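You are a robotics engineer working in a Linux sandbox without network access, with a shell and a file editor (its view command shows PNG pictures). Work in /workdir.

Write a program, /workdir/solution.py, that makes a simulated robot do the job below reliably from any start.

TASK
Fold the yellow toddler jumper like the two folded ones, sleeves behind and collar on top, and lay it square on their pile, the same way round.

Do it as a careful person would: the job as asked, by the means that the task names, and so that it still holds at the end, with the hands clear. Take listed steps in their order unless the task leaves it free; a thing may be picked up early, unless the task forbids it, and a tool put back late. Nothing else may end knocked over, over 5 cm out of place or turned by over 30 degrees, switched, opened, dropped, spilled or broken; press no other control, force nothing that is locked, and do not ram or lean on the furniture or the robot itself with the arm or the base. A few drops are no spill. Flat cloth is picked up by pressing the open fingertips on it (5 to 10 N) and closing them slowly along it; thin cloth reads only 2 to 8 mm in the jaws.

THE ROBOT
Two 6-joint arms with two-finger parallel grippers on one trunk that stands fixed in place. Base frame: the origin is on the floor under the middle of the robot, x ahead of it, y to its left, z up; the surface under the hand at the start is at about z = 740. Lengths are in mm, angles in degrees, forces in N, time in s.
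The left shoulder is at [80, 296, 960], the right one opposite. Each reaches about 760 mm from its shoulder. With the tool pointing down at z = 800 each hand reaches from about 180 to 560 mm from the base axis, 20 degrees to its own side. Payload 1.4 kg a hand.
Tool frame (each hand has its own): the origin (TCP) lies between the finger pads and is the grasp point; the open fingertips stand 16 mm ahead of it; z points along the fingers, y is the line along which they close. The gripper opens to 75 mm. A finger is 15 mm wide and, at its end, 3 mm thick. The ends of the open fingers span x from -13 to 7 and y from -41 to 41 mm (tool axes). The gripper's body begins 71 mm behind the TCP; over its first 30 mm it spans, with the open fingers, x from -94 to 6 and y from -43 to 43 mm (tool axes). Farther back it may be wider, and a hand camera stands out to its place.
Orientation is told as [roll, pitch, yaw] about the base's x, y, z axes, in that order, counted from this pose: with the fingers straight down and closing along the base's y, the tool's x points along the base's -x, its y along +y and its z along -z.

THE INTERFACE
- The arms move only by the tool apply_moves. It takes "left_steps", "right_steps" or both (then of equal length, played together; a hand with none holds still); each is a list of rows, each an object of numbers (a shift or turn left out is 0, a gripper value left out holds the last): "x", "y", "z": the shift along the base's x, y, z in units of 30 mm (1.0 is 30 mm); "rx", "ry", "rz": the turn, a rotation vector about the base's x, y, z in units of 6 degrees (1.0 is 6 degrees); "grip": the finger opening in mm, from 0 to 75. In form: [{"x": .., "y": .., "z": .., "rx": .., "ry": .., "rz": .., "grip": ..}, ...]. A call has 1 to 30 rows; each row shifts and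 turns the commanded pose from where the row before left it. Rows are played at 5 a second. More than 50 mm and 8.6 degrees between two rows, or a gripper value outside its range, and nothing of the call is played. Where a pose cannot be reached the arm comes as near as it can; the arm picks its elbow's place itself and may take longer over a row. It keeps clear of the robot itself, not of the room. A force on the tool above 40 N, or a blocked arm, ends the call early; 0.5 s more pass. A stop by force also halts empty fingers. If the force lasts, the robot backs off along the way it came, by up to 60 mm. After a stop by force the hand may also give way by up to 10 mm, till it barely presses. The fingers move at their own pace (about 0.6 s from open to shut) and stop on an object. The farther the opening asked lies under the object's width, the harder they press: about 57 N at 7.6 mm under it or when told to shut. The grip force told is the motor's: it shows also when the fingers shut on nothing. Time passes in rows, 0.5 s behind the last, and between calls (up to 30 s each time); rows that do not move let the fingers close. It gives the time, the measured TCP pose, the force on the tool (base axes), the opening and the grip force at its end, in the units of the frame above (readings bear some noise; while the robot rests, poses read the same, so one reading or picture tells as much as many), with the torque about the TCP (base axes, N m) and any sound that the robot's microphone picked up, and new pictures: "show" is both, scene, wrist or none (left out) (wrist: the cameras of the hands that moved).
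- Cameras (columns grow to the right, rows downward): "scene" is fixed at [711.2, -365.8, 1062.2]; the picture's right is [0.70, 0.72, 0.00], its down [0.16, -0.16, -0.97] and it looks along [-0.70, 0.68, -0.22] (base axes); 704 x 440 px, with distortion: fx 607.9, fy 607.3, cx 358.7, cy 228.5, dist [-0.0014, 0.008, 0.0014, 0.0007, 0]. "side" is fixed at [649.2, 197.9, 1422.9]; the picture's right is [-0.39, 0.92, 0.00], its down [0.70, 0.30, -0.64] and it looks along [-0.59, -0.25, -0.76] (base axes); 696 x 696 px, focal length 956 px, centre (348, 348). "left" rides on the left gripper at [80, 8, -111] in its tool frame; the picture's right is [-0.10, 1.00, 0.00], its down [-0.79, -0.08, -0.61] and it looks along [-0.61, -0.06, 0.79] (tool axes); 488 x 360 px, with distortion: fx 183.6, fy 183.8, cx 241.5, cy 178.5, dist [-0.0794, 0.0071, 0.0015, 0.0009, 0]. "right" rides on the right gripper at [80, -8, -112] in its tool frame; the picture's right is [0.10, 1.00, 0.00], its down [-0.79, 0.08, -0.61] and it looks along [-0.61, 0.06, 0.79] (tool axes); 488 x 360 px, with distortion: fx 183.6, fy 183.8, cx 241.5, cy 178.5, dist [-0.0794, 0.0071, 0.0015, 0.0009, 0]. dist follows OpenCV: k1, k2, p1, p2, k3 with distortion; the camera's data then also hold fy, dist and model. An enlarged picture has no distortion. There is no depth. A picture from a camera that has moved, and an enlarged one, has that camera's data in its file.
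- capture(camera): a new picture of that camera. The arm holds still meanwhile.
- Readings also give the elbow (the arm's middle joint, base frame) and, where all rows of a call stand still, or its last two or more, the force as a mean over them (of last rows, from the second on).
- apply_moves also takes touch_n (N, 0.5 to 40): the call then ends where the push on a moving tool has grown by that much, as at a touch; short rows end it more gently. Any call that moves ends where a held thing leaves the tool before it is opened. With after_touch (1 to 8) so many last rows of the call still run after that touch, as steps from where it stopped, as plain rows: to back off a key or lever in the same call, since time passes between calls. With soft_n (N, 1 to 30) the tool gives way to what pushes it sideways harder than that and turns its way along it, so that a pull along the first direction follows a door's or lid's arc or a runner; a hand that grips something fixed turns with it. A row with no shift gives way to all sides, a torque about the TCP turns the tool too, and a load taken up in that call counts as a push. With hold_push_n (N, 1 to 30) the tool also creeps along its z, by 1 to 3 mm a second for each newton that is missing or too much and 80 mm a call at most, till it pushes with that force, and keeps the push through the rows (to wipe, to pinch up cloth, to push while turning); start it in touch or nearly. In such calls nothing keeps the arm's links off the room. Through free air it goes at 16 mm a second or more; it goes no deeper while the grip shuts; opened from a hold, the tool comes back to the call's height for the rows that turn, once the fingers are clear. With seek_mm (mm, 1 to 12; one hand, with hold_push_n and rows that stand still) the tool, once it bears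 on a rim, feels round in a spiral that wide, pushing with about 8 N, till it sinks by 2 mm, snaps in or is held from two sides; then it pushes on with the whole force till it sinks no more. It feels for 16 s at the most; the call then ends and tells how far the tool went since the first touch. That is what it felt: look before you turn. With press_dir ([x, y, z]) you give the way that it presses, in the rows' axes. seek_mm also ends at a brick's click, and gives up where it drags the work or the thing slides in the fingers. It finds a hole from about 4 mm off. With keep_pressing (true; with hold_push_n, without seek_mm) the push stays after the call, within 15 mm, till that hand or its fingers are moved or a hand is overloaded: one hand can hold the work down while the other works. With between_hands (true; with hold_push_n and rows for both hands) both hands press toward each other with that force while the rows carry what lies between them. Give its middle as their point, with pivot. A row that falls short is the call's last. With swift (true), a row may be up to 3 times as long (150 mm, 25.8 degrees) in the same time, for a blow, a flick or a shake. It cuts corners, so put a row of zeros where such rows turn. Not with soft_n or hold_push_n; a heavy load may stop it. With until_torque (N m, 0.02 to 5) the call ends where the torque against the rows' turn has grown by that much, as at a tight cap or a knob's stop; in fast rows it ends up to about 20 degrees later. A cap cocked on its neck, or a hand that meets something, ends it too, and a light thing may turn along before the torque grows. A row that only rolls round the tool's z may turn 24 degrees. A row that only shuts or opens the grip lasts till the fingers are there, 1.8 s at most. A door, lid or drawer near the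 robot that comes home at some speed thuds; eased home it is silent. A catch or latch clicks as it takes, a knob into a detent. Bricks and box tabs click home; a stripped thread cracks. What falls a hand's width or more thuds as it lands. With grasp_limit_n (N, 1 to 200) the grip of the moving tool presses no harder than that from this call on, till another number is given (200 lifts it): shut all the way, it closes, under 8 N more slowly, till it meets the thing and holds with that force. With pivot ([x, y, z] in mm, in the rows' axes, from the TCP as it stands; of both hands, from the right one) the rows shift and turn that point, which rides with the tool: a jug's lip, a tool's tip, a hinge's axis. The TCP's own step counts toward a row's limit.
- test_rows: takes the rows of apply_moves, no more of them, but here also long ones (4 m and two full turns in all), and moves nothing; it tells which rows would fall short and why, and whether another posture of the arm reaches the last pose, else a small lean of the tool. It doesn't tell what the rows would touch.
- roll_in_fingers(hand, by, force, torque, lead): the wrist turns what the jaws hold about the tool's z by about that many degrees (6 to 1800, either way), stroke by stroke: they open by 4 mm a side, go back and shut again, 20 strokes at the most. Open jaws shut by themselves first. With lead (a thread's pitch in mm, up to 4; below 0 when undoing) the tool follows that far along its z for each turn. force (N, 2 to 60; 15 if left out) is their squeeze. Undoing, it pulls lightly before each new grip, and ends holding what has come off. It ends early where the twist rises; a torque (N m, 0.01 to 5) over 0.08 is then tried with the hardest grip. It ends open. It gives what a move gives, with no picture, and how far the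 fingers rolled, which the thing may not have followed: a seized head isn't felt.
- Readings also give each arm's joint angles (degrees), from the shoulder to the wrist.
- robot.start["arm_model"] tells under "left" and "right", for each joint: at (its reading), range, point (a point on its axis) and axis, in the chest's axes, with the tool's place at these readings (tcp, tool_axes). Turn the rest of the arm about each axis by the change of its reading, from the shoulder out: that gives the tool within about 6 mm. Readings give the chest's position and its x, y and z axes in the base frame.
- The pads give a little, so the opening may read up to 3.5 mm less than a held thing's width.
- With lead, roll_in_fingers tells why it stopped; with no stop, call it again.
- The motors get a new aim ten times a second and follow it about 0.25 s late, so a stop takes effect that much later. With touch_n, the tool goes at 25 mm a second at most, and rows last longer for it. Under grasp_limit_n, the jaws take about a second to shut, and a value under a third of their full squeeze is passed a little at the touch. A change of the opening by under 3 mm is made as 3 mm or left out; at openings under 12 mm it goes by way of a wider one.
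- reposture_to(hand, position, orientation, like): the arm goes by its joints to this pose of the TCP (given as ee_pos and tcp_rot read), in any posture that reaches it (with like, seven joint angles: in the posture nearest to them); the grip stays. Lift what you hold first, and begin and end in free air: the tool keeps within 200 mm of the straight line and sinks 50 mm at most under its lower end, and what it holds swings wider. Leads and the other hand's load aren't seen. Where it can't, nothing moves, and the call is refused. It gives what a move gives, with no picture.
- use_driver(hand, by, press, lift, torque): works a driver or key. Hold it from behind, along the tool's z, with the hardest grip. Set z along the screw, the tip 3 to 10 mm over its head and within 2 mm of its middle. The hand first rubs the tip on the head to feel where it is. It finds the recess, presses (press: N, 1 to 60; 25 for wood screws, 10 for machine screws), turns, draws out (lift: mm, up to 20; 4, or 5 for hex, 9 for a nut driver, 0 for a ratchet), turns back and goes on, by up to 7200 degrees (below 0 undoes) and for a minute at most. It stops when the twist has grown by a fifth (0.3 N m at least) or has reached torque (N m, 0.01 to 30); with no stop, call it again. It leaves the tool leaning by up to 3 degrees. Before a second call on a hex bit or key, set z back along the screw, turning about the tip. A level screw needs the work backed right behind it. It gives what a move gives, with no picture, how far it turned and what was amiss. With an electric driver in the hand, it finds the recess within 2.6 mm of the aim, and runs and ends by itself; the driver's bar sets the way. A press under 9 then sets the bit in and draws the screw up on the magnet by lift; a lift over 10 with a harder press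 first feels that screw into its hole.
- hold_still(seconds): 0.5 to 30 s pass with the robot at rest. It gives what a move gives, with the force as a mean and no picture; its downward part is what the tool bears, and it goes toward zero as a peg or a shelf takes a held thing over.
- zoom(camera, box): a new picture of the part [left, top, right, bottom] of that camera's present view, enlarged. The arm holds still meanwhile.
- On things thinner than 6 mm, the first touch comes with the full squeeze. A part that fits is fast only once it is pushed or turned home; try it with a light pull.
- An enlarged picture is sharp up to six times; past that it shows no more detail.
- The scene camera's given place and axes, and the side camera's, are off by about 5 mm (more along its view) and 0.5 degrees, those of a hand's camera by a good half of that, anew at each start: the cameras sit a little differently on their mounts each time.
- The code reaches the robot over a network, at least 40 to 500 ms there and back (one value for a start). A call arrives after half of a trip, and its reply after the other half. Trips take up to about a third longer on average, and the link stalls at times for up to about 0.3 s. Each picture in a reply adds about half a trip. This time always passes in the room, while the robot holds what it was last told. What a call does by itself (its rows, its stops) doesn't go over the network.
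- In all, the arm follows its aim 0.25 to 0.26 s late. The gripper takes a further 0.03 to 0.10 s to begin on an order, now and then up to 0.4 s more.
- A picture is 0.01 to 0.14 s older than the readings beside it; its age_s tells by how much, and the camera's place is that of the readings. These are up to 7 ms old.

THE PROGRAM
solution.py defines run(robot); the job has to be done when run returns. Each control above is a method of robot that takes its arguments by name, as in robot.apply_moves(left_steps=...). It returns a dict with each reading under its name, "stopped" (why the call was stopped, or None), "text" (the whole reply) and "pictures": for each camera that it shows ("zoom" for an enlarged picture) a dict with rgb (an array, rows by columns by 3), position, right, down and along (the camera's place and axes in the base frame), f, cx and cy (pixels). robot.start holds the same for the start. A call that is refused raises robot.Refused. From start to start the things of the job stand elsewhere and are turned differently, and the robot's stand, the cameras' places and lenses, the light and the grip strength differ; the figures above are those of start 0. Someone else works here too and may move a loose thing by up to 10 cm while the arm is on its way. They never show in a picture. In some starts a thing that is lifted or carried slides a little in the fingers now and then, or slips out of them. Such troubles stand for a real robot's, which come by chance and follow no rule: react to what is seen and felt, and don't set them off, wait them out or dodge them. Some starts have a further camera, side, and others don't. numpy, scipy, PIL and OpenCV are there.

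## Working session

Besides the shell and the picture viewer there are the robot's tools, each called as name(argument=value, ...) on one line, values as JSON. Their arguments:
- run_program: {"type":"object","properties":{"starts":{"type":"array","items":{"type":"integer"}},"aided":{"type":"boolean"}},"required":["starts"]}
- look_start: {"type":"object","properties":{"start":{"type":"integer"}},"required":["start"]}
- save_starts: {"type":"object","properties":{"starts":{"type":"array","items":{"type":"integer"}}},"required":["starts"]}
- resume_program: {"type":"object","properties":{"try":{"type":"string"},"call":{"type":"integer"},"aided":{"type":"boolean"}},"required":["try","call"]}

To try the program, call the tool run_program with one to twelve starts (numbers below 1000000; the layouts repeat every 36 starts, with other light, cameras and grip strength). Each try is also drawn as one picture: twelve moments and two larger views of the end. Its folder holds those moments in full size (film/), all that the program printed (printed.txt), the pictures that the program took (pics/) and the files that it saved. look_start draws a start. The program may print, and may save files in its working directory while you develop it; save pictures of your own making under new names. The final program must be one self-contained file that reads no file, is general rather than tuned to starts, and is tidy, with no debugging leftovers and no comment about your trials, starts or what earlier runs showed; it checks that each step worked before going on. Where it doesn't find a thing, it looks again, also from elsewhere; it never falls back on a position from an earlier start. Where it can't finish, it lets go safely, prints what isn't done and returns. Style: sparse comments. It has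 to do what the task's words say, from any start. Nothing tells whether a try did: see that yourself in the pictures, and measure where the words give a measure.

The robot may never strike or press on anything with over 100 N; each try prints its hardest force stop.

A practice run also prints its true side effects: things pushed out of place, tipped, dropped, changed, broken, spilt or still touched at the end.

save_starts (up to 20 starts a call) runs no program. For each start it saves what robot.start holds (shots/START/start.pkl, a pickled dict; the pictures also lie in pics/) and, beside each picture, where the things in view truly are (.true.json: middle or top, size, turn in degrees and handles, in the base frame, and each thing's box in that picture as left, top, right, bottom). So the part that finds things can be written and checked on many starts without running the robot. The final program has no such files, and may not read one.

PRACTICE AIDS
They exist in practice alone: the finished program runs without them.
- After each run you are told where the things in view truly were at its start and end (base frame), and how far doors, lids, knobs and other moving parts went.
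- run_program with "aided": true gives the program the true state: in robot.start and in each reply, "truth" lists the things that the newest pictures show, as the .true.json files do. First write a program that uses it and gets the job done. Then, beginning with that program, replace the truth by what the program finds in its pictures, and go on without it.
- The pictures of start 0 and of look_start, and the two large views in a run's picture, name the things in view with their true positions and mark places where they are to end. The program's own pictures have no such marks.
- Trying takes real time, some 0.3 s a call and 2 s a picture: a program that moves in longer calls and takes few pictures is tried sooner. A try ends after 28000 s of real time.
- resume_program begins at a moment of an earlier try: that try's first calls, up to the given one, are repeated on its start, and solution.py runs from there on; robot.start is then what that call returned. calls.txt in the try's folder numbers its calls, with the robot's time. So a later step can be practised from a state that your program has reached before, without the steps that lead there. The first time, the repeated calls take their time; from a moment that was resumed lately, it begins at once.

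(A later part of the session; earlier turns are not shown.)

View /workdir/v/a.png

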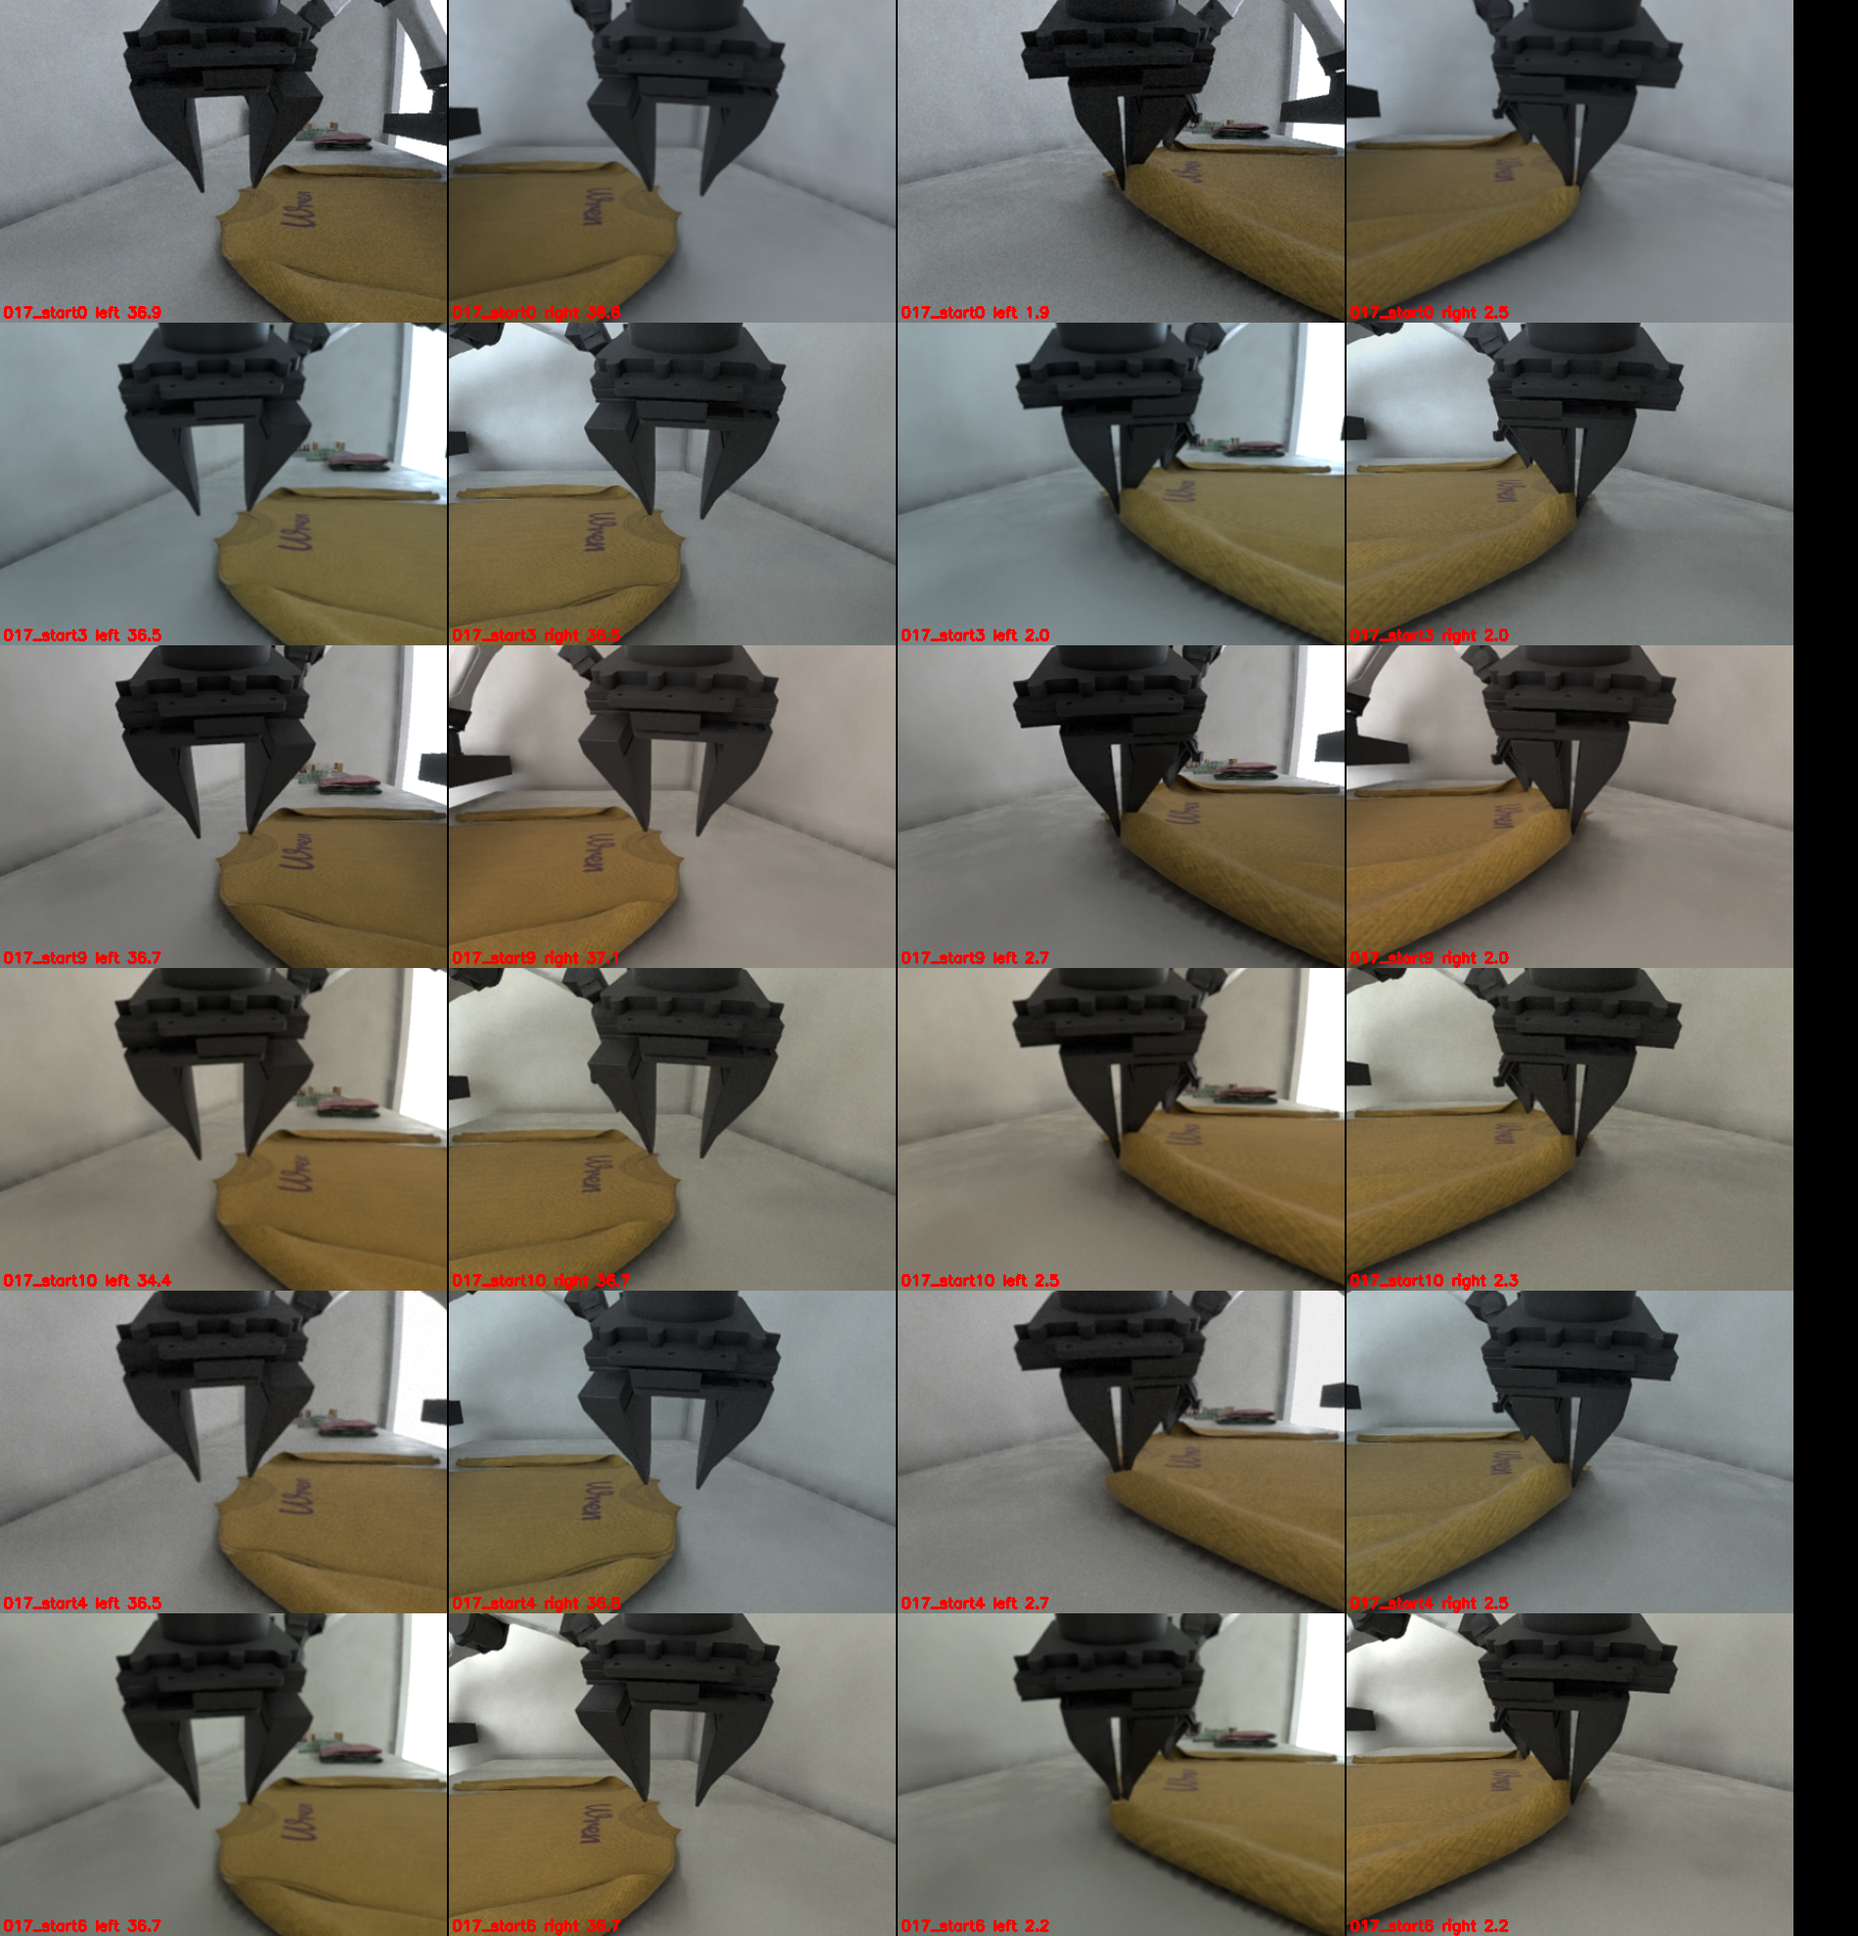

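```bash
cd /workdir/dev; cat build.sh; wc -l *.py; cat job.py
```

```text
#!/bin/sh
cd /workdir/dev; cat core_arm.py core_eye.py core_rig.py job.py devwrap.py vary.py > ../solution.py
    27 cal4.py
    15 cal5.py
    72 cal6.py
    20 cal7.py
    79 calib2.py
    64 calib3.py
    14 calib_an.py
    19 clear.py
   120 core_arm.py
   168 core_eye.py
   154 core_eye_012.py
   124 core_rig.py
    51 design.py
    31 devproxy.py
    60 devwrap.py
    12 dry.py
    18 e1.py
    27 e2.py
    24 e3.py
    20 e4.py
    27 e5.py
   139 e6.py
   116 e7.py
    33 ecommon.py
    86 fake.py
   287 job.py
   227 job_012.py
   210 job_014.py
   268 job_016.py
    59 kin.py
   125 lib0.py
    74 lib1.py
    17 look.py
    83 old_core_rig.py
    13 pv.py
    35 sheet.py
    17 t1.py
    17 t2.py
     8 t3.py
    21 t4.py
    15 t5.py
    19 t6.py
    30 t7.py
    11 t8.py
    27 t9.py
    27 tops.py
    50 tv.py
    12 vary.py
    27 vis.py
  3199 total


FOLD = 92
STOP = 'sides'
FLIP = dict(half=116, twist=0, far=710, end=285, tilt=0, inset=13)
SIDES = dict(ops=(165,), shift=-5, roll=20, top=50, last=185, repairs=1, cuff=False)
PRE = dict(on=True, angle=27, top=(35, 135))
HALF = dict(w=70, inset=12, over=13, drag=30, yaw=80)
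CARRY = dict(depth=28, tilt=55)


def top_edge(w):
    """How far below the collar's top the shoulder line runs at this distance from the middle."""
    return np.interp(w, OUTLINE[:13, 1], OUTLINE[:13, 0])


def side_edge(s):
    return np.interp(s, OUTLINE[16:21, 0], OUTLINE[16:21, 1])


class Box:
    """The rectangle that fits a patch of the grid best; its frame starts in the middle of the near edge."""

    def __init__(self, mask):
        points = GRID[mask]
        corners = cv2.boxPoints(cv2.minAreaRect(points.astype(np.float32)))
        dx, dy = corners[1] - corners[0]
        yaw = (np.degrees(np.arctan2(dy, dx)) + 45) % 90 - 45
        rim = rim_of(mask)

        def misses(p):
            own = Lie(*p[:3]).own(rim)
            return softened(np.max(abs(own) - p[3:] / 2, axis=1), 3)
        p = least_squares(misses, np.r_[points.mean(0), yaw, 3.46 * Lie(0, 0, yaw).own(points).std(0)]).x
        self.middle, self.yaw, self.length, self.width = p[:2], p[2], p[3] + CELL, p[4] + CELL
        self.frame = Lie(*Lie(*p[:3]).at(-self.length / 2, 0)[:2], self.yaw)
        self.sticks_out = np.max(abs(Lie(*p[:3]).own(rim)) - p[3:] / 2)

    def __str__(self):
        return 'middle %s yaw %.1f size %.0f x %.0f out %.0f' % (self.middle.round(), self.yaw, self.length, self.width, self.sticks_out)


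class Job(Rig):
    def park(self, hand):
        return {hand: (vec(330, SIDE[hand] * 310, 930), rpy(0, 0, 0))}

    def survey(self, y):
        line = Lie(0, y, 0)
        stations = [pair(line, *a) for a in ((330, 125, 205), (470, 200, 190), (530, 115, 170, -10, 25))]
        return self.look(*stations[::1 if self.aim['left'][0][0] < 440 else -1])

    def find_jumper(self):
        views = self.survey(0)
        points = GRID[top_view(views, 'jumper', 2)]
        line = Lie(0, np.clip(points[:, 1].mean(), -50, 50), 0)
        views += self.look(*[pair(line, *a) for a in ((290, 125, 160, -35, 0), (280, 200, 100, 10, -30), (400, 200, 100, -30, 45),
                                                      (400, 170, 100, 0, 90), (540, 125, 150, -40, 90), (600, 120, 110, -40, 0))])
        points = GRID[top_view(views, 'jumper', 2)]
        lie = fit_lie(edge_points(views), Lie(*points.mean(0) + (185, 0), 180))
        lie, miss = calibrate(views, lie, list(self.arms.values()))
        note('jumper', lie.numbers.round(1), 'miss %.1f' % miss, [np.degrees(a.errors[:6]).round(1) for a in self.arms.values()])
        return lie, views

    def find_pile(self, near):
        x, y = near
        views = self.look(*[{'right': (vec(x + dx, y + dy, TABLE + z), rpy(0, 0, yaw))} for dx, dy, z, yaw in ((-20, 20, 230, 0), (-50, 50, 150, -30))])
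        box = Box(top_view(views, 'pile', 42))
        note('pile', box)
        return box

    def turn_over(self, lie, y):
        """Lifts the jumper by its shoulders and lays it down toward the robot, on its face."""
        w, twist, far, end, tilt = (FLIP[k] for k in ('half', 'twist', 'far', 'end', 'tilt'))
        s = top_edge(w) + FLIP['inset']
        for attempt in range(4):
            spots = pair(lie, s, w, 1, -38, 65)
            spots = {h: (p, self.arms[h].leaned(p, R, -Y)) for h, (p, R) in spots.items()}
            self.look(raised(spots, 70), grip=36)
            if self.pinch(spots, force=6 + attempt):
                break
            self.let_go(SIDE, 36, vec(0, 0, 30))
        else:
            raise Failed('the shoulders could not be picked up')
        x0, y0 = lie.at(s, 0)[:2]
        at = lambda x, k, height, yaw, pitch=-40, tilt=0: pair(Lie(0, y0 + k * (y - y0), 0), x, w, height, pitch, yaw, tilt)
        yaw = 65 + twist
        self.move(*[at(min(x0 + dx, far), 0, z, 65 + twist * min(1, z / 200)) for dx, z in ((25, 80), (90, 190), (130, 300), (130, 390))],
                  step=35, lean=-Y, show=True)
        self.move(at(far - 20, 1, 395, yaw), at(far, 1, 385, yaw), step=35, lean=-Y)
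        self.move(at(far, 1, 360, yaw), at(far - 40, 1, 325, yaw), at(far - 130, 1, 270, yaw), at(end + 160, 1, 175, yaw),
                  at(end + 80, 1, 85, 75 + twist / 2, -33, tilt / 2), step=25, lean=-Y, show=True)
        self.move(at(end + 20, 1, 30, 88, -25, tilt), at(end, 1, 12, 88, -25, tilt), step=25, lean=-Y, show=True)
        self.move(at(end - 1, 1, 13, 88, -25, tilt), grip=30, lean=-Y)
        self.move(at(end - 15, 1, 13, 88, -25, tilt), at(end - 32, 1, 22, 88, -25, tilt / 2), at(end - 25, 1, 80, 88, -25, 0), step=15, lean=-Y, show=True)
        return Lie(end - s, y, 0)

    def turn_in(self, lie, hand, s, edge, last):
        """Gathers the edge at (s, edge) and turns it over to the place last."""
        g, roll = SIDE[hand], SIDES['roll']

        def pose(place, height, roll=0):
            return {hand: (lie.at(place[0], g * place[1], height), turn(Z, lie.yaw) @ turn(X, g * roll) @ rpy(0, 0, 0))}
        spot = pose((s, edge - 11), 1)
        self.move({**self.aside(lie), **raised(spot, 70)}, grip=32, lean=-Y)
        for attempt in range(3):
            if self.pinch(spot, 32, 6 + attempt):
                break
            self.let_go([hand], 32, vec(0, 0, 15))
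        note('turn in', hand, np.r_[s, edge, last].round(), self.state[hand + '_grip_width'], attempt)
        held = vec(s, edge - 27)
        middle, r = (held + last) / 2, (held - last) / 2
        rise = min(0.88 * np.linalg.norm(r), SIDES['top'] - 16)
        self.move(*[pose(middle + r * k * np.cos(np.radians(a)), 16 + rise * np.sin(np.radians(a)), roll * a / 180)
                    for a, k in ((25, 0.95), (55, 0.9), (90, 1), (125, 0.9), (155, 0.95), (180, 1))], step=18, lean=-Y)
        self.move(pose(last - (0, 2), 17, roll), grip=32, lean=-Y)
        self.move(pose(last - (0, 20), 20, roll), pose(last - (0, 40), 32, roll), pose(last - (0, 20), 90), pose((last[0], 120), 170), step=40, lean=-Y)

    def sleeve_across(self, lie, hand, s, edge):
        """Takes a cuff, lays the sleeve across the back, which turns that side in, and turns it back toward the hem."""
        g = SIDE[hand]
        pose = lambda s, w, height, yaw: {hand: (lie.at(s, g * w, height), rpy(0, 0, lie.yaw + g * yaw))}
        spot = pose(s, edge - 11, 1, 10)
        self.move({**self.aside(lie), **raised(spot, 70)}, grip=32, lean=-Y)
        for attempt in range(3):
            if self.pinch(spot, 32, 6 + attempt):
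                break
            self.let_go([hand], 32, vec(0, 0, 15))
        note('cuff', hand, round(s), round(edge), self.state[hand + '_grip_width'], attempt)
        r, sm = SIDES['lever'], SIDES['across']
        way = [pose(s - 20, edge + 15, 55, 15), pose(265, 275, 130, 20)]
        way += [pose(240 + (sm - 240) * (a - 55) / 115, FOLD + r * k * np.cos(np.radians(a)), 10 + r * k * np.sin(np.radians(a)), 0.45 * (90 - a))
                for a, k in ((55, 0.93), (90, 0.9), (125, 0.94), (155, 0.98), (172, 1))]
        far, end = vec(sm, FOLD - r), vec(*SIDES['end'])
        middle, half = (far + end) / 2, (far - end) / 2
        way += [pose(*middle + half * k * np.cos(np.radians(a)), 20 + np.linalg.norm(half) * k * np.sin(np.radians(a)), -37 + a / 6)
                for a, k in ((25, 0.95), (55, 0.88), (90, 0.85), (125, 0.88), (155, 0.95), (180, 1))]
        self.move(*way, step=30)
        self.move(pose(*end + (0, 2), 20, -7), grip=32)
        self.move(pose(*end + (0, 10), 26, -7), pose(*end + (0, 10), 90, -7), pose(250, 130, 170, 0), step=30)

    def aside(self, lie):
        return pair(lie, 120, 400, 160)

    def on_face(self):
        """The frame and the length of the jumper on its face, from its shoulders and its hem, and the cells it covers."""
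        mask = top_view(self.survey(0), 'jumper', 5)
        rim, cells = rim_of(mask), GRID[mask]
        near, far = np.percentile(cells[:, 0], (0.1, 99.5))
        rim = rim[(rim[:, 0] < near + 32) | (rim[:, 0] > far - 25)]

        def misses(p, scale):
            own = Lie(*p[:3]).own(rim)
            own[:, 0] -= (p[3] - 373) * (own[:, 0] > 200)
            return softened(Lie(0, 0, 0).beyond(own), scale)
        p = vec(near + 2, rim[rim[:, 0] < near + 20, 1].mean(), 0, far - near)
        for scale in (8, 3):
            p = least_squares(misses, p, args=(scale,), x_scale=(1, 1, 0.3, 1), max_nfev=25).x
        note('on face', p.round(1))
        return Lie(*p[:3]), p[3], cells

    def fold_sides(self):
        lie, length, cells = self.on_face()
        edge = lambda h, s: (SIDE[h] * lie.own(cells)[abs(lie.own(cells)[:, 0] - s) < 7, 1]).max(initial=0)
        stations = np.arange(30, length - 10, 10)
        widths = lambda: note('widths', [[int(edge(h, s)) for s in (40, 100, 160, 200, 260, 310, 345)] for h in SIDE])
        widths()
        for s in SIDES['ops']:
            for h in SIDE:
                if SIDES['cuff']:
                    own = lie.own(cells) * (1, SIDE[h])
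                    s = own[own[:, 1] > 158, 0].max() - 22
                    self.sleeve_across(lie, h, s, edge(h, s))
                else:
                    e = edge(h, s)
                    last = SIDES['last'] + 27 - e if s == SIDES['ops'][0] else e - 11 - 2 * (e - FOLD) + 20
                    self.turn_in(lie, h, s, e, vec(s + SIDES['shift'] * (s < 200), last))
            cells = GRID[top_view(self.survey(0), 'jumper', 8)]
            widths()
        for repair in range(SIDES['repairs']):
            for h in SIDE:
                s = stations[np.argmax([edge(h, s) for s in stations])]
                e = edge(h, s)
                if e > FOLD + 12:
                    self.turn_in(lie, h, s, e, vec(s, e - 11 - 2 * (e - FOLD) + 6))
            cells = GRID[top_view(self.survey(0), 'jumper', 8)]
            widths()
        return lie

    def fold_sleeves(self, lie):
        """Turns each sleeve over onto the front, so that it lies along the side."""
        angle = np.radians(PRE['angle'])
        across, spot = vec(-np.sin(angle), np.cos(angle)), vec(236, 355)
        r = (spot - PRE['top']) @ across - 14
        at = lambda place, height, tilt=0: pair(lie, *place, height, 0, PRE['angle'], tilt)
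        self.move(at(spot, 90), grip=34)
        self.pinch(at(spot, 1), 34)
        middle = spot - (r + 14) * across
        self.move(*[at(middle + r * k * np.cos(np.radians(a)) * across, 14 + r * k * np.sin(np.radians(a)), min(a / 5, 20))
                    for a, k in ((25, 0.95), (55, 0.88), (90, 0.85), (125, 0.88), (155, 0.95), (180, 1))], step=30)
        self.move(at(middle - (r + 2) * across, 15, 20), grip=34)
        last = middle - (r + 12) * across
        self.move(at(last, 22, 20), at(last - (10, 0), 50, 20), at(last - (70, 0), 100), step=30)

    def fold_in_half(self, lie):
        """Lays the shoulders on the hem, so that the collar comes up on top."""
        mask = top_view(self.survey(lie.origin[1]), 'jumper', 10)
        box = Box(mask)
        own = box.frame.own(GRID[mask])
        w = HALF['w']
        near = np.mean([own[abs(own[:, 1] - g * w) < 8, 0].min() for g in SIDE.values()])
        hem = np.median([own[abs(own[:, 1] - v) < 4, 0].max() for v in range(-60, 61, 10)])
        note('strip', box, 'near %.0f hem %.0f' % (near, hem))
        s0 = near + HALF['inset']
        s1 = hem - HALF['inset'] - top_edge(w) + HALF['over']
        spots = pair(box.frame, s0, w, 1, -33, 88)
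        self.move(pair(box.frame, s0 + 40, 110, 120, -25, 70), grip=36)
        for attempt in range(3):
            if self.pinch(spots, force=7 + attempt):
                break
            self.let_go(SIDE, 36, vec(0, 0, 20))
        else:
            raise Failed('the shoulders could not be picked up')
        r, way = (s1 - s0) / 2, []
        for angle, k in ((25, 0.95), (55, 0.88), (90, 0.88), (125, 0.92), (155, 0.97), (180, 1)):
            u = angle / 180
            way.append(pair(box.frame, s0 + r - r * k * np.cos(np.radians(angle)), w, 8 + 20 * u + r * k * np.sin(np.radians(angle)),
                            -33 - 7 * u, 88 + (HALF['yaw'] - 88) * u))
        self.move(*way, step=25, lean=-Y)
        self.let_go(SIDE, 30, vec(0, 25, 70))
        return box.frame.at(hem - 90, 0)[:2]

    def find_packet(self, near):
        line = Lie(0, near[1], 0)
        views = self.look(pair(line, near[0] - 10, 110, 220), pair(line, near[0] + 60, 110, 160, -15, 45))
        box = Box(top_view(views, 'jumper', 18))
        note('packet', box)
        return box

    def lay_on_pile(self, packet, pile):
        """Slides a finger under the fold, carries the jumper hanging from it and lays it on the pile."""
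        arm, tilt, depth = self.arms['right'], CARRY['tilt'], CARRY['depth']
        skew = 22

        def at(frame, s, height, tilt, opening=0):
            R = turn(Z, frame.yaw + skew) @ turn(Y, -tilt) @ rpy(0, 0, -90)
            return frame.at(s, 0, height) + opening / 2 * R[:, 1] * np.sign(R[2, 1]), R
        right = lambda *a: {'right': at(*a)}
        f = packet.frame
        self.move({**self.park('left'), **right(f, -35, 110, tilt - 15, 75)}, grip=75)
        self.move(right(f, -20, 25, tilt, 75))
        self.play([({'right': arm.pressing(*at(f, -20, z, tilt, 75), -force * Z)}, 75)
                   for z, force in ((12, 0), (4, 0), (-1, 1), (-2, 3), (-2, 4))])
        p, R = self.pose('right')
        floor = (p - 37.5 * R[:, 1] * np.sign(R[2, 1]))[2] - TABLE
        note('floor %.1f' % floor)
        self.play([(right(f, -20, floor + 5, tilt, 75), 75), (right(f, -19, floor + 5, tilt, 75), 75)])
        self.play([(right(f, s, floor + 4, tilt, 75), 75) for s in np.linspace(-14, depth, 8)], show=True)
        self.play([(right(f, depth, floor + 7 - w / 25, tilt, w), w) for w in (66, 57, 48, 39, 30, 21, 13, 0, 0)])
        note('clamp', self.state['right_grip_width'])
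        self.move(right(f, depth + 10, 50, tilt), right(f, depth + 70, 140, tilt - 8), right(f, depth + 70, 250, 40), step=25, show=True)
        g = Lie(*Lie(*pile.middle, pile.yaw).at(-packet.length / 2, 0)[:2], pile.yaw)
        self.move(right(g, depth + 150, 260, 40), step=30, show=True)
        self.move(right(g, depth + 110, 190, 40), right(g, depth + 50, 120, 47), right(g, depth, 61, tilt), step=15, show=True)
        self.play([(right(g, depth - w / 5, 58, tilt, w), w) for w in (20, 40, 60)])
        self.move(right(g, depth - 50, 58, tilt, 60), step=10)
        self.move(right(g, depth - 45, 150, 20, 60))

    def check_pile(self, pile):
        x, y = pile.middle
        views = self.look(*[{'right': (vec(x + dx, y + dy, TABLE + z), rpy(0, 0, yaw))} for dx, dy, z, yaw in ((-50, 50, 170, -30), (-20, 20, 250, 0))])
        box = Box(top_view(views, 'jumper', 68))
        note('on pile', box, 'off', (box.middle - pile.middle).round())

    def do(self):
        lie, views = self.find_jumper()
        pile = GRID[top_view(views, 'pile', 45)].mean(0)
        if PRE['on']:
            self.fold_sleeves(lie)
        self.turn_over(lie, 0)
        lie = self.fold_sides()
        if STOP == 'sides':
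            return
        packet = self.find_packet(self.fold_in_half(lie))
        self.move(self.park('left'))
        pile = self.find_pile(pile)
        self.lay_on_pile(packet, pile)
        self.check_pile(pile)
```

```bash
cd /workdir/dev; cat core_rig.py core_eye.py
```

```text
PINCH = dict(rows=6, shut=4, sway=1.0)


class Stopped(Failed):
    pass


class Dropped(Stopped):
    pass


def between(a, b, k):
    return a[0] + k * (b[0] - a[0]), expm(k * logm(b[1] @ a[1].T)) @ a[1]


def apart(a, b, step, degrees):
    return max(np.linalg.norm(b[0] - a[0]) / step, np.degrees(np.linalg.norm(logm(b[1] @ a[1].T))) / degrees)


def tcp(pose):
    return pose[0] - pose[1] @ TIP, pose[1]


class Rig:
    """Turns fingertip paths into rows and keeps track of what has been commanded."""

    def __init__(self, robot):
        self.robot, self.state, self.white = robot, robot.start, {}
        chest = np.array(robot.start['chest position'], float)
        self.arms = {h: Arm(robot.start['arm_model'][h], chest) for h in SIDE}
        self.aim, self.sent = {}, {}
        self.resync(SIDE)

    def reading(self, hand):
        R = rpy(*self.state[hand + '_tcp_rot'])
        return np.array(self.state[hand + '_ee_pos'], float) + R @ TIP, R

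    def pose(self, hand):
        read = self.reading(hand)
        return between(self.arms[hand].asked(*read), read, 2)

    def resync(self, hands):
        for h in hands:
            self.aim[h], self.sent[h] = self.pose(h), self.reading(h)

    def holds(self, hand):
        return self.state[hand + '_grip_width'] > 0.8

    def play(self, frames, show=False):
        """Plays frames of ({hand: pose}, opening or None), a row each unless that is too long."""
        rows = {h: [] for h in frames[0][0]}
        for poses, grip in frames:
            asked = {h: self.arms[h].asked(*poses[h]) for h in rows}
            count = int(max(apart(tcp(self.sent[h]), tcp(asked[h]), 48, 8.4) for h in rows)) + 1
            for h in rows:
                (p, R), (p1, R1) = tcp(self.sent[h]), tcp(asked[h])
                step = np.r_[(p1 - p) / 30, np.degrees(logm(R1 @ R.T)) / 6] / count
                row = dict(zip(('x', 'y', 'z', 'rx', 'ry', 'rz'), map(float, step)))
                rows[h] += [row if grip is None else dict(row, grip=float(grip))] * count
                self.aim[h], self.sent[h] = poses[h], asked[h]
        total = len(next(iter(rows.values())))
        for i in range(0, total, 30):
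            options = {h + '_steps': r[i:i + 30] for h, r in rows.items()}
            if show and i + 30 >= total:
                options['show'] = 'wrist'
            self.state = self.robot.apply_moves(**options)
            if self.state['stopped'] or 'out of reach' in self.state['text']:
                self.resync(rows)
                why = self.state['stopped'] or 'out of reach'
                raise (Dropped if 'left the tool' in why else Stopped)(why)

    def move(self, *stations, step=45, grip=None, show=False, lean=None):
        """Leads the hands through stations of {hand: pose}, leaning them where the reach needs it."""
        frames, last = [], self.aim
        for poses in stations:
            count = int(max(apart(last[h], poses[h], step, 7.5) for h in poses)) + 1
            for i in range(1, count + 1):
                frame = {h: between(last[h], poses[h], i / count) for h in poses}
                frames.append(({h: (p, self.arms[h].leaned(p, R, lean)) for h, (p, R) in frame.items()}, grip))
            last = poses
        self.play(frames, show)

    def look(self, *stations, grip=0):
        views = []
        for poses in stations:
            self.move(poses, grip=grip, show=True)
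            views += [View(self.state, h, self.arms[h], self.white) for h in poses]
        return views

    def pinch(self, spots, opening=36, force=6):
        """Presses the open fingertips on the cloth at {hand: pose}, closes them slowly and lifts a little."""
        spots = {h: (p, self.arms[h].leaned(p, R, -Y)) for h, (p, R) in spots.items()}

        def frame(lift, share, sway=0):
            poses = {}
            for h, (p, R) in spots.items():
                lowest = min((R @ vec(x, 0, 0))[2] for x in (-6, 8))
                poses[h] = self.arms[h].pressing(p + (lift - lowest) * Z + sway * R[:, 1], R, -share * force * Z)
            return poses
        self.move(raised(spots, 30), grip=opening, lean=-Y)
        self.play([(frame(*a), opening) for a in ((15, 0), (8, 0), (3, 0), (0, 0.25), (0, 0.6), (0, 1))])
        widths, sway = [*np.linspace(opening, 13, PINCH['rows'])[1:], *[0] * PINCH['shut']], PINCH['sway']
        with suppress(Dropped):
            self.play([(frame(0, 1, sway * (-1) ** i), w) for i, w in enumerate(widths)])
        with suppress(Dropped):
            self.play([(frame(*a), 0) for a in ((0, 0.5), (0, 0), (8, 0), (18, 0))], show=True)
        return all(self.holds(h) for h in spots)

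    def let_go(self, hands, opening, away):
        """Opens the fingers and draws back; the y of away counts toward each hand's own side."""
        self.play([({h: self.aim[h] for h in hands}, opening)] * 2)
        self.move({h: (self.aim[h][0] + away * (1, SIDE[h], 1), self.aim[h][1]) for h in hands}, step=30)


def raised(poses, height):
    return {h: (p + height * Z, R) for h, (p, R) in poses.items()}


def pair(frame, s, w, height, pitch=0, yaw=0, tilt=0):
    """Mirrored poses of both hands; yaw takes their cameras outward, tilt takes their bodies away from the robot."""
    return {h: (frame.at(s, g * w, height), turn(Z, frame.yaw) @ turn(Y, tilt) @ rpy(0, pitch, -g * yaw))
            for h, g in SIDE.items()}


TABLE = 740.0
CELL = 2.0
GRID = np.stack(np.meshgrid(np.arange(90, 820, CELL), np.arange(-820, 600, CELL), indexing='ij'), -1)
GRIPPER = np.array([(245, 141), (230, 141), (179, 224), (177, 245), (122, 259), (122, 312), (162, 337), (162, 360),
                    (323, 360), (338, 300), (338, 237), (303, 237), (295, 214)])    # in the right hand's picture
# Half the outline of the spread jumper: distance from the collar's top, distance from the middle line.
OUTLINE = np.array([(7, 0), (3, 26), (-5, 49), (8, 64), (21, 98), (40, 146), (50, 168), (65, 194), (87, 225),
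                    (103, 245), (148, 288), (196, 334), (254, 385), (290, 354), (257, 297), (200, 211), (162, 152),
                    (248, 152), (309, 141), (333, 136), (373, 132), (373, 0)], float)
RIM = np.vstack([np.linspace(a, b, int(np.linalg.norm(b - a)), endpoint=False) for a, b in zip(OUTLINE, OUTLINE[1:])])
RIM_OUT = np.gradient(RIM, axis=0)[:, ::-1] * (-1, 1)
RIM_OUT /= np.linalg.norm(RIM_OUT, axis=1)[:, None]
RIM_TREE = cKDTree(RIM)
ERROR_SIZES = np.r_[np.radians([1, 2.5, 3, 4, 3, 3]), [3] * 3, np.radians([0.35] * 3)]
CAMERA_SAG = np.r_[np.zeros(8), -2, 0, np.radians(-0.5), 0]


class Lie:
    """A frame on the table: s runs along the heading, w across it to the robot's left."""

    def __init__(self, x, y, heading):
        self.numbers, self.origin = vec(x, y, heading), vec(x, y)
        c, s = np.cos(np.radians(heading)), np.sin(np.radians(heading))
        self.axes = np.array([(c, s), np.sign(c) * vec(-s, c)])
        self.yaw = (heading + 90) % 180 - 90

    def at(self, s, w, height=0.0):
        return np.r_[self.origin + vec(s, w) @ self.axes, TABLE + height]

    def own(self, points):
        return (points[..., :2] - self.origin) @ self.axes.T

    def beyond(self, points):
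        """How far points lie outside the outline of a jumper spread out in this frame."""
        own = self.own(points)
        own[..., 1] = abs(own[..., 1])
        distance, i = RIM_TREE.query(own)
        across = ((own - RIM[i]) * RIM_OUT[i]).sum(-1)
        return np.where(distance < 3, across, distance * np.sign(across))


class View:
    """A hand camera's picture, sorted into the yellow jumper, the pink pile and the rest."""

    def __init__(self, state, hand, arm, white):
        picture = state['pictures'][hand]
        self.arm, self.place = arm, np.array(picture['position'], float)
        u, _, v = np.linalg.svd(np.c_[picture['right'], picture['down'], picture['along']])
        self.axes = u @ v
        self.lens = np.array([[picture['f'], 0, picture['cx']], [0, picture['fy'], picture['cy']], [0, 0, 1]])
        self.dist = np.array(picture['dist'], float)
        _, self.tool, points, axes = arm.forward(np.radians(state[hand + '_joint angles'])[arm.JOINTS])
        self.shifts, self.turns = np.cross(axes, self.place - points).T, axes.T

        rgb = cv2.GaussianBlur(picture['rgb'].astype(np.float32), (0, 0), 0.9)
        corners = GRIPPER if hand == 'right' else GRIPPER * (-1, 1) + (478, 0)
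        free = cv2.fillPoly(np.ones(rgb.shape[:2], np.uint8), [corners.astype(np.int32)], 0) > 0
        if hand not in white:
            colours = rgb[free]
            blue = colours[:, 2] / (colours.sum(1) + 30)
            white[hand] = np.median(colours[blue >= np.median(blue)], axis=0)
        r, g, b = np.moveaxis(rgb / white[hand], -1, 0)
        warm = 0.6 * r + 0.4 * g
        yellow = (warm - b) / (warm + b + 0.08) > 0.19
        pink = ((r - g) / (r + g + 0.08) > 0.06) & ~ndimage.binary_dilation(yellow, iterations=2)
        self.tints = {'jumper': warm - b, 'pile': r - g}
        self.masks = {'jumper': self.solid(yellow & free), 'pile': self.solid(pink & free)}
        self.known = free & (self.masks['jumper'] | self.masks['pile'] | (warm > 0.42))
        self.clear = ndimage.binary_erosion(free & (self.known | ndimage.binary_dilation(yellow | pink, iterations=3)), iterations=5)

    @staticmethod
    def solid(mask):
        """The mask without specks and without the holes that a print leaves."""
        for value, size in ((True, 150), (False, 2500)):
            labels, _ = ndimage.label(mask == value)
            mask = mask ^ ((labels > 0) & (np.bincount(labels.ravel())[labels] < size))
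        return mask

    def camera(self, errors):
        place = self.place + self.shifts @ errors[:6] + self.tool @ errors[6:9]
        return place, expm(self.turns @ errors[:6] + self.tool @ errors[9:]) @ self.axes

    def edge_rays(self, kind):
        """Rays, in the camera's axes, through the places where the thing's tint has faded by half."""
        mask = self.masks[kind]
        pixels = np.argwhere(mask & ~ndimage.binary_erosion(mask) & self.clear)[::4]
        if not len(pixels):
            return np.zeros((0, 3))
        slope = np.dstack(np.gradient(ndimage.gaussian_filter(mask.astype(float), 2)))[tuple(pixels.T)]
        out = -slope / (np.linalg.norm(slope, axis=1, keepdims=True) + 1e-9)
        across = pixels[:, None] + np.linspace(-3, 5, 17)[:, None] * out[:, None]
        tint = ndimage.map_coordinates(self.tints[kind], across.T, order=1, mode='nearest')
        inner, outer = tint[:2].mean(0), tint[-2:].mean(0)
        share = np.clip((tint - outer) / np.maximum(inner - outer, 1e-3), 0, 1).mean(0)
        pixels = pixels + (8.5 * share - 3.25)[:, None] * out
        flat = cv2.undistortPointsIter(pixels[:, None, ::-1].copy(), self.lens, self.dist, None, None, (3, 30, 1e-6))[:, 0]
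        rays = np.c_[flat, np.ones(len(flat))]
        return rays[(rays @ self.axes[2]) / np.linalg.norm(rays, axis=1) < -0.45]

    def on_plane(self, rays, height, errors):
        place, axes = self.camera(errors)
        rays = rays @ axes.T
        return (place + rays * (TABLE + height - place[2]) / rays[:, 2:])[:, :2]

    def sample(self, image, z):
        """The image as seen on the grid at this height, and how steeply each cell is seen."""
        place, axes = self.camera(self.arm.errors)
        rays = np.dstack([GRID - place[:2], np.full(GRID.shape[:2], z - place[2])])
        local = rays @ axes
        flat = local[..., :2] / np.maximum(local[..., 2:], 1)
        r2 = (flat ** 2).sum(-1, keepdims=True)
        pixels = flat * (1 + self.dist[0] * r2 + self.dist[1] * r2 ** 2) * np.diag(self.lens)[:2] + self.lens[:2, 2]
        seen = cv2.remap(image.astype(np.float32), pixels.astype(np.float32), None, cv2.INTER_LINEAR)
        return seen, (r2[..., 0] < 4) * -rays[..., 2] / np.linalg.norm(rays, axis=-1)


def top_view(views, kind, height):
    """The cells of the grid that the thing covers, each judged mostly by the views from right above it."""
    votes = np.zeros(GRID.shape[:2] + (2,))
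    for view in views:
        seen, steep = view.sample(np.dstack([view.masks[kind], view.known]), TABLE + height)
        votes += seen * (steep > 0.3)[..., None] * steep[..., None] ** 10
    labels, count = ndimage.label(ndimage.binary_opening(votes[..., 0] > 0.5 * votes[..., 1] + 1e-9))
    if not count:
        return labels > 0
    return ndimage.binary_fill_holes(labels == 1 + np.bincount(labels.ravel())[1:].argmax())


def rim_of(mask):
    return GRID[mask & ~ndimage.binary_erosion(mask)]


def softened(misses, scale):
    return np.sign(misses) * np.sqrt(np.log1p((misses / scale) ** 2))


def fit_lie(points, lie, scales=(25, 8, 3)):
    for scale in scales:
        lie = Lie(*least_squares(lambda p: softened(Lie(*p).beyond(points), scale), lie.numbers,
                                 x_scale=(1, 1, 0.3), max_nfev=25).x)
    return lie


def calibrate(views, lie, arms):
    """Finds the arms' and cameras' errors from views of the spread jumper, whose outline is known."""
    rays = [view.edge_rays('jumper') for view in views]
    errors_of = lambda p: dict(zip(arms, p[3:].reshape(len(arms), -1) * ERROR_SIZES + CAMERA_SAG))

    def misses(p):
        errors = errors_of(p)
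        return Lie(*p[:3]).beyond(np.vstack([v.on_plane(r, 4, errors[v.arm]) for v, r in zip(views, rays)]))

    def cost(p, scale):
        tips = [arm.forward(arm.q0 + errors[:6])[0] - arm.tip0 for arm, errors in errors_of(p).items()]
        return np.r_[0.5 * softened(misses(p), scale), p[3:], np.ravel(tips) / 4]

    p = np.r_[lie.numbers, np.zeros(12 * len(arms))]
    for scale in (25, 10, 4, 2):
        p = least_squares(cost, p, args=(scale,), max_nfev=10).x
    for arm, errors in errors_of(p).items():
        arm.errors = errors
    return Lie(*p[:3]), np.median(abs(misses(p)))


def edge_points(views, kind='jumper', height=4):
    return np.vstack([view.on_plane(view.edge_rays(kind), height, view.arm.errors) for view in views])
```

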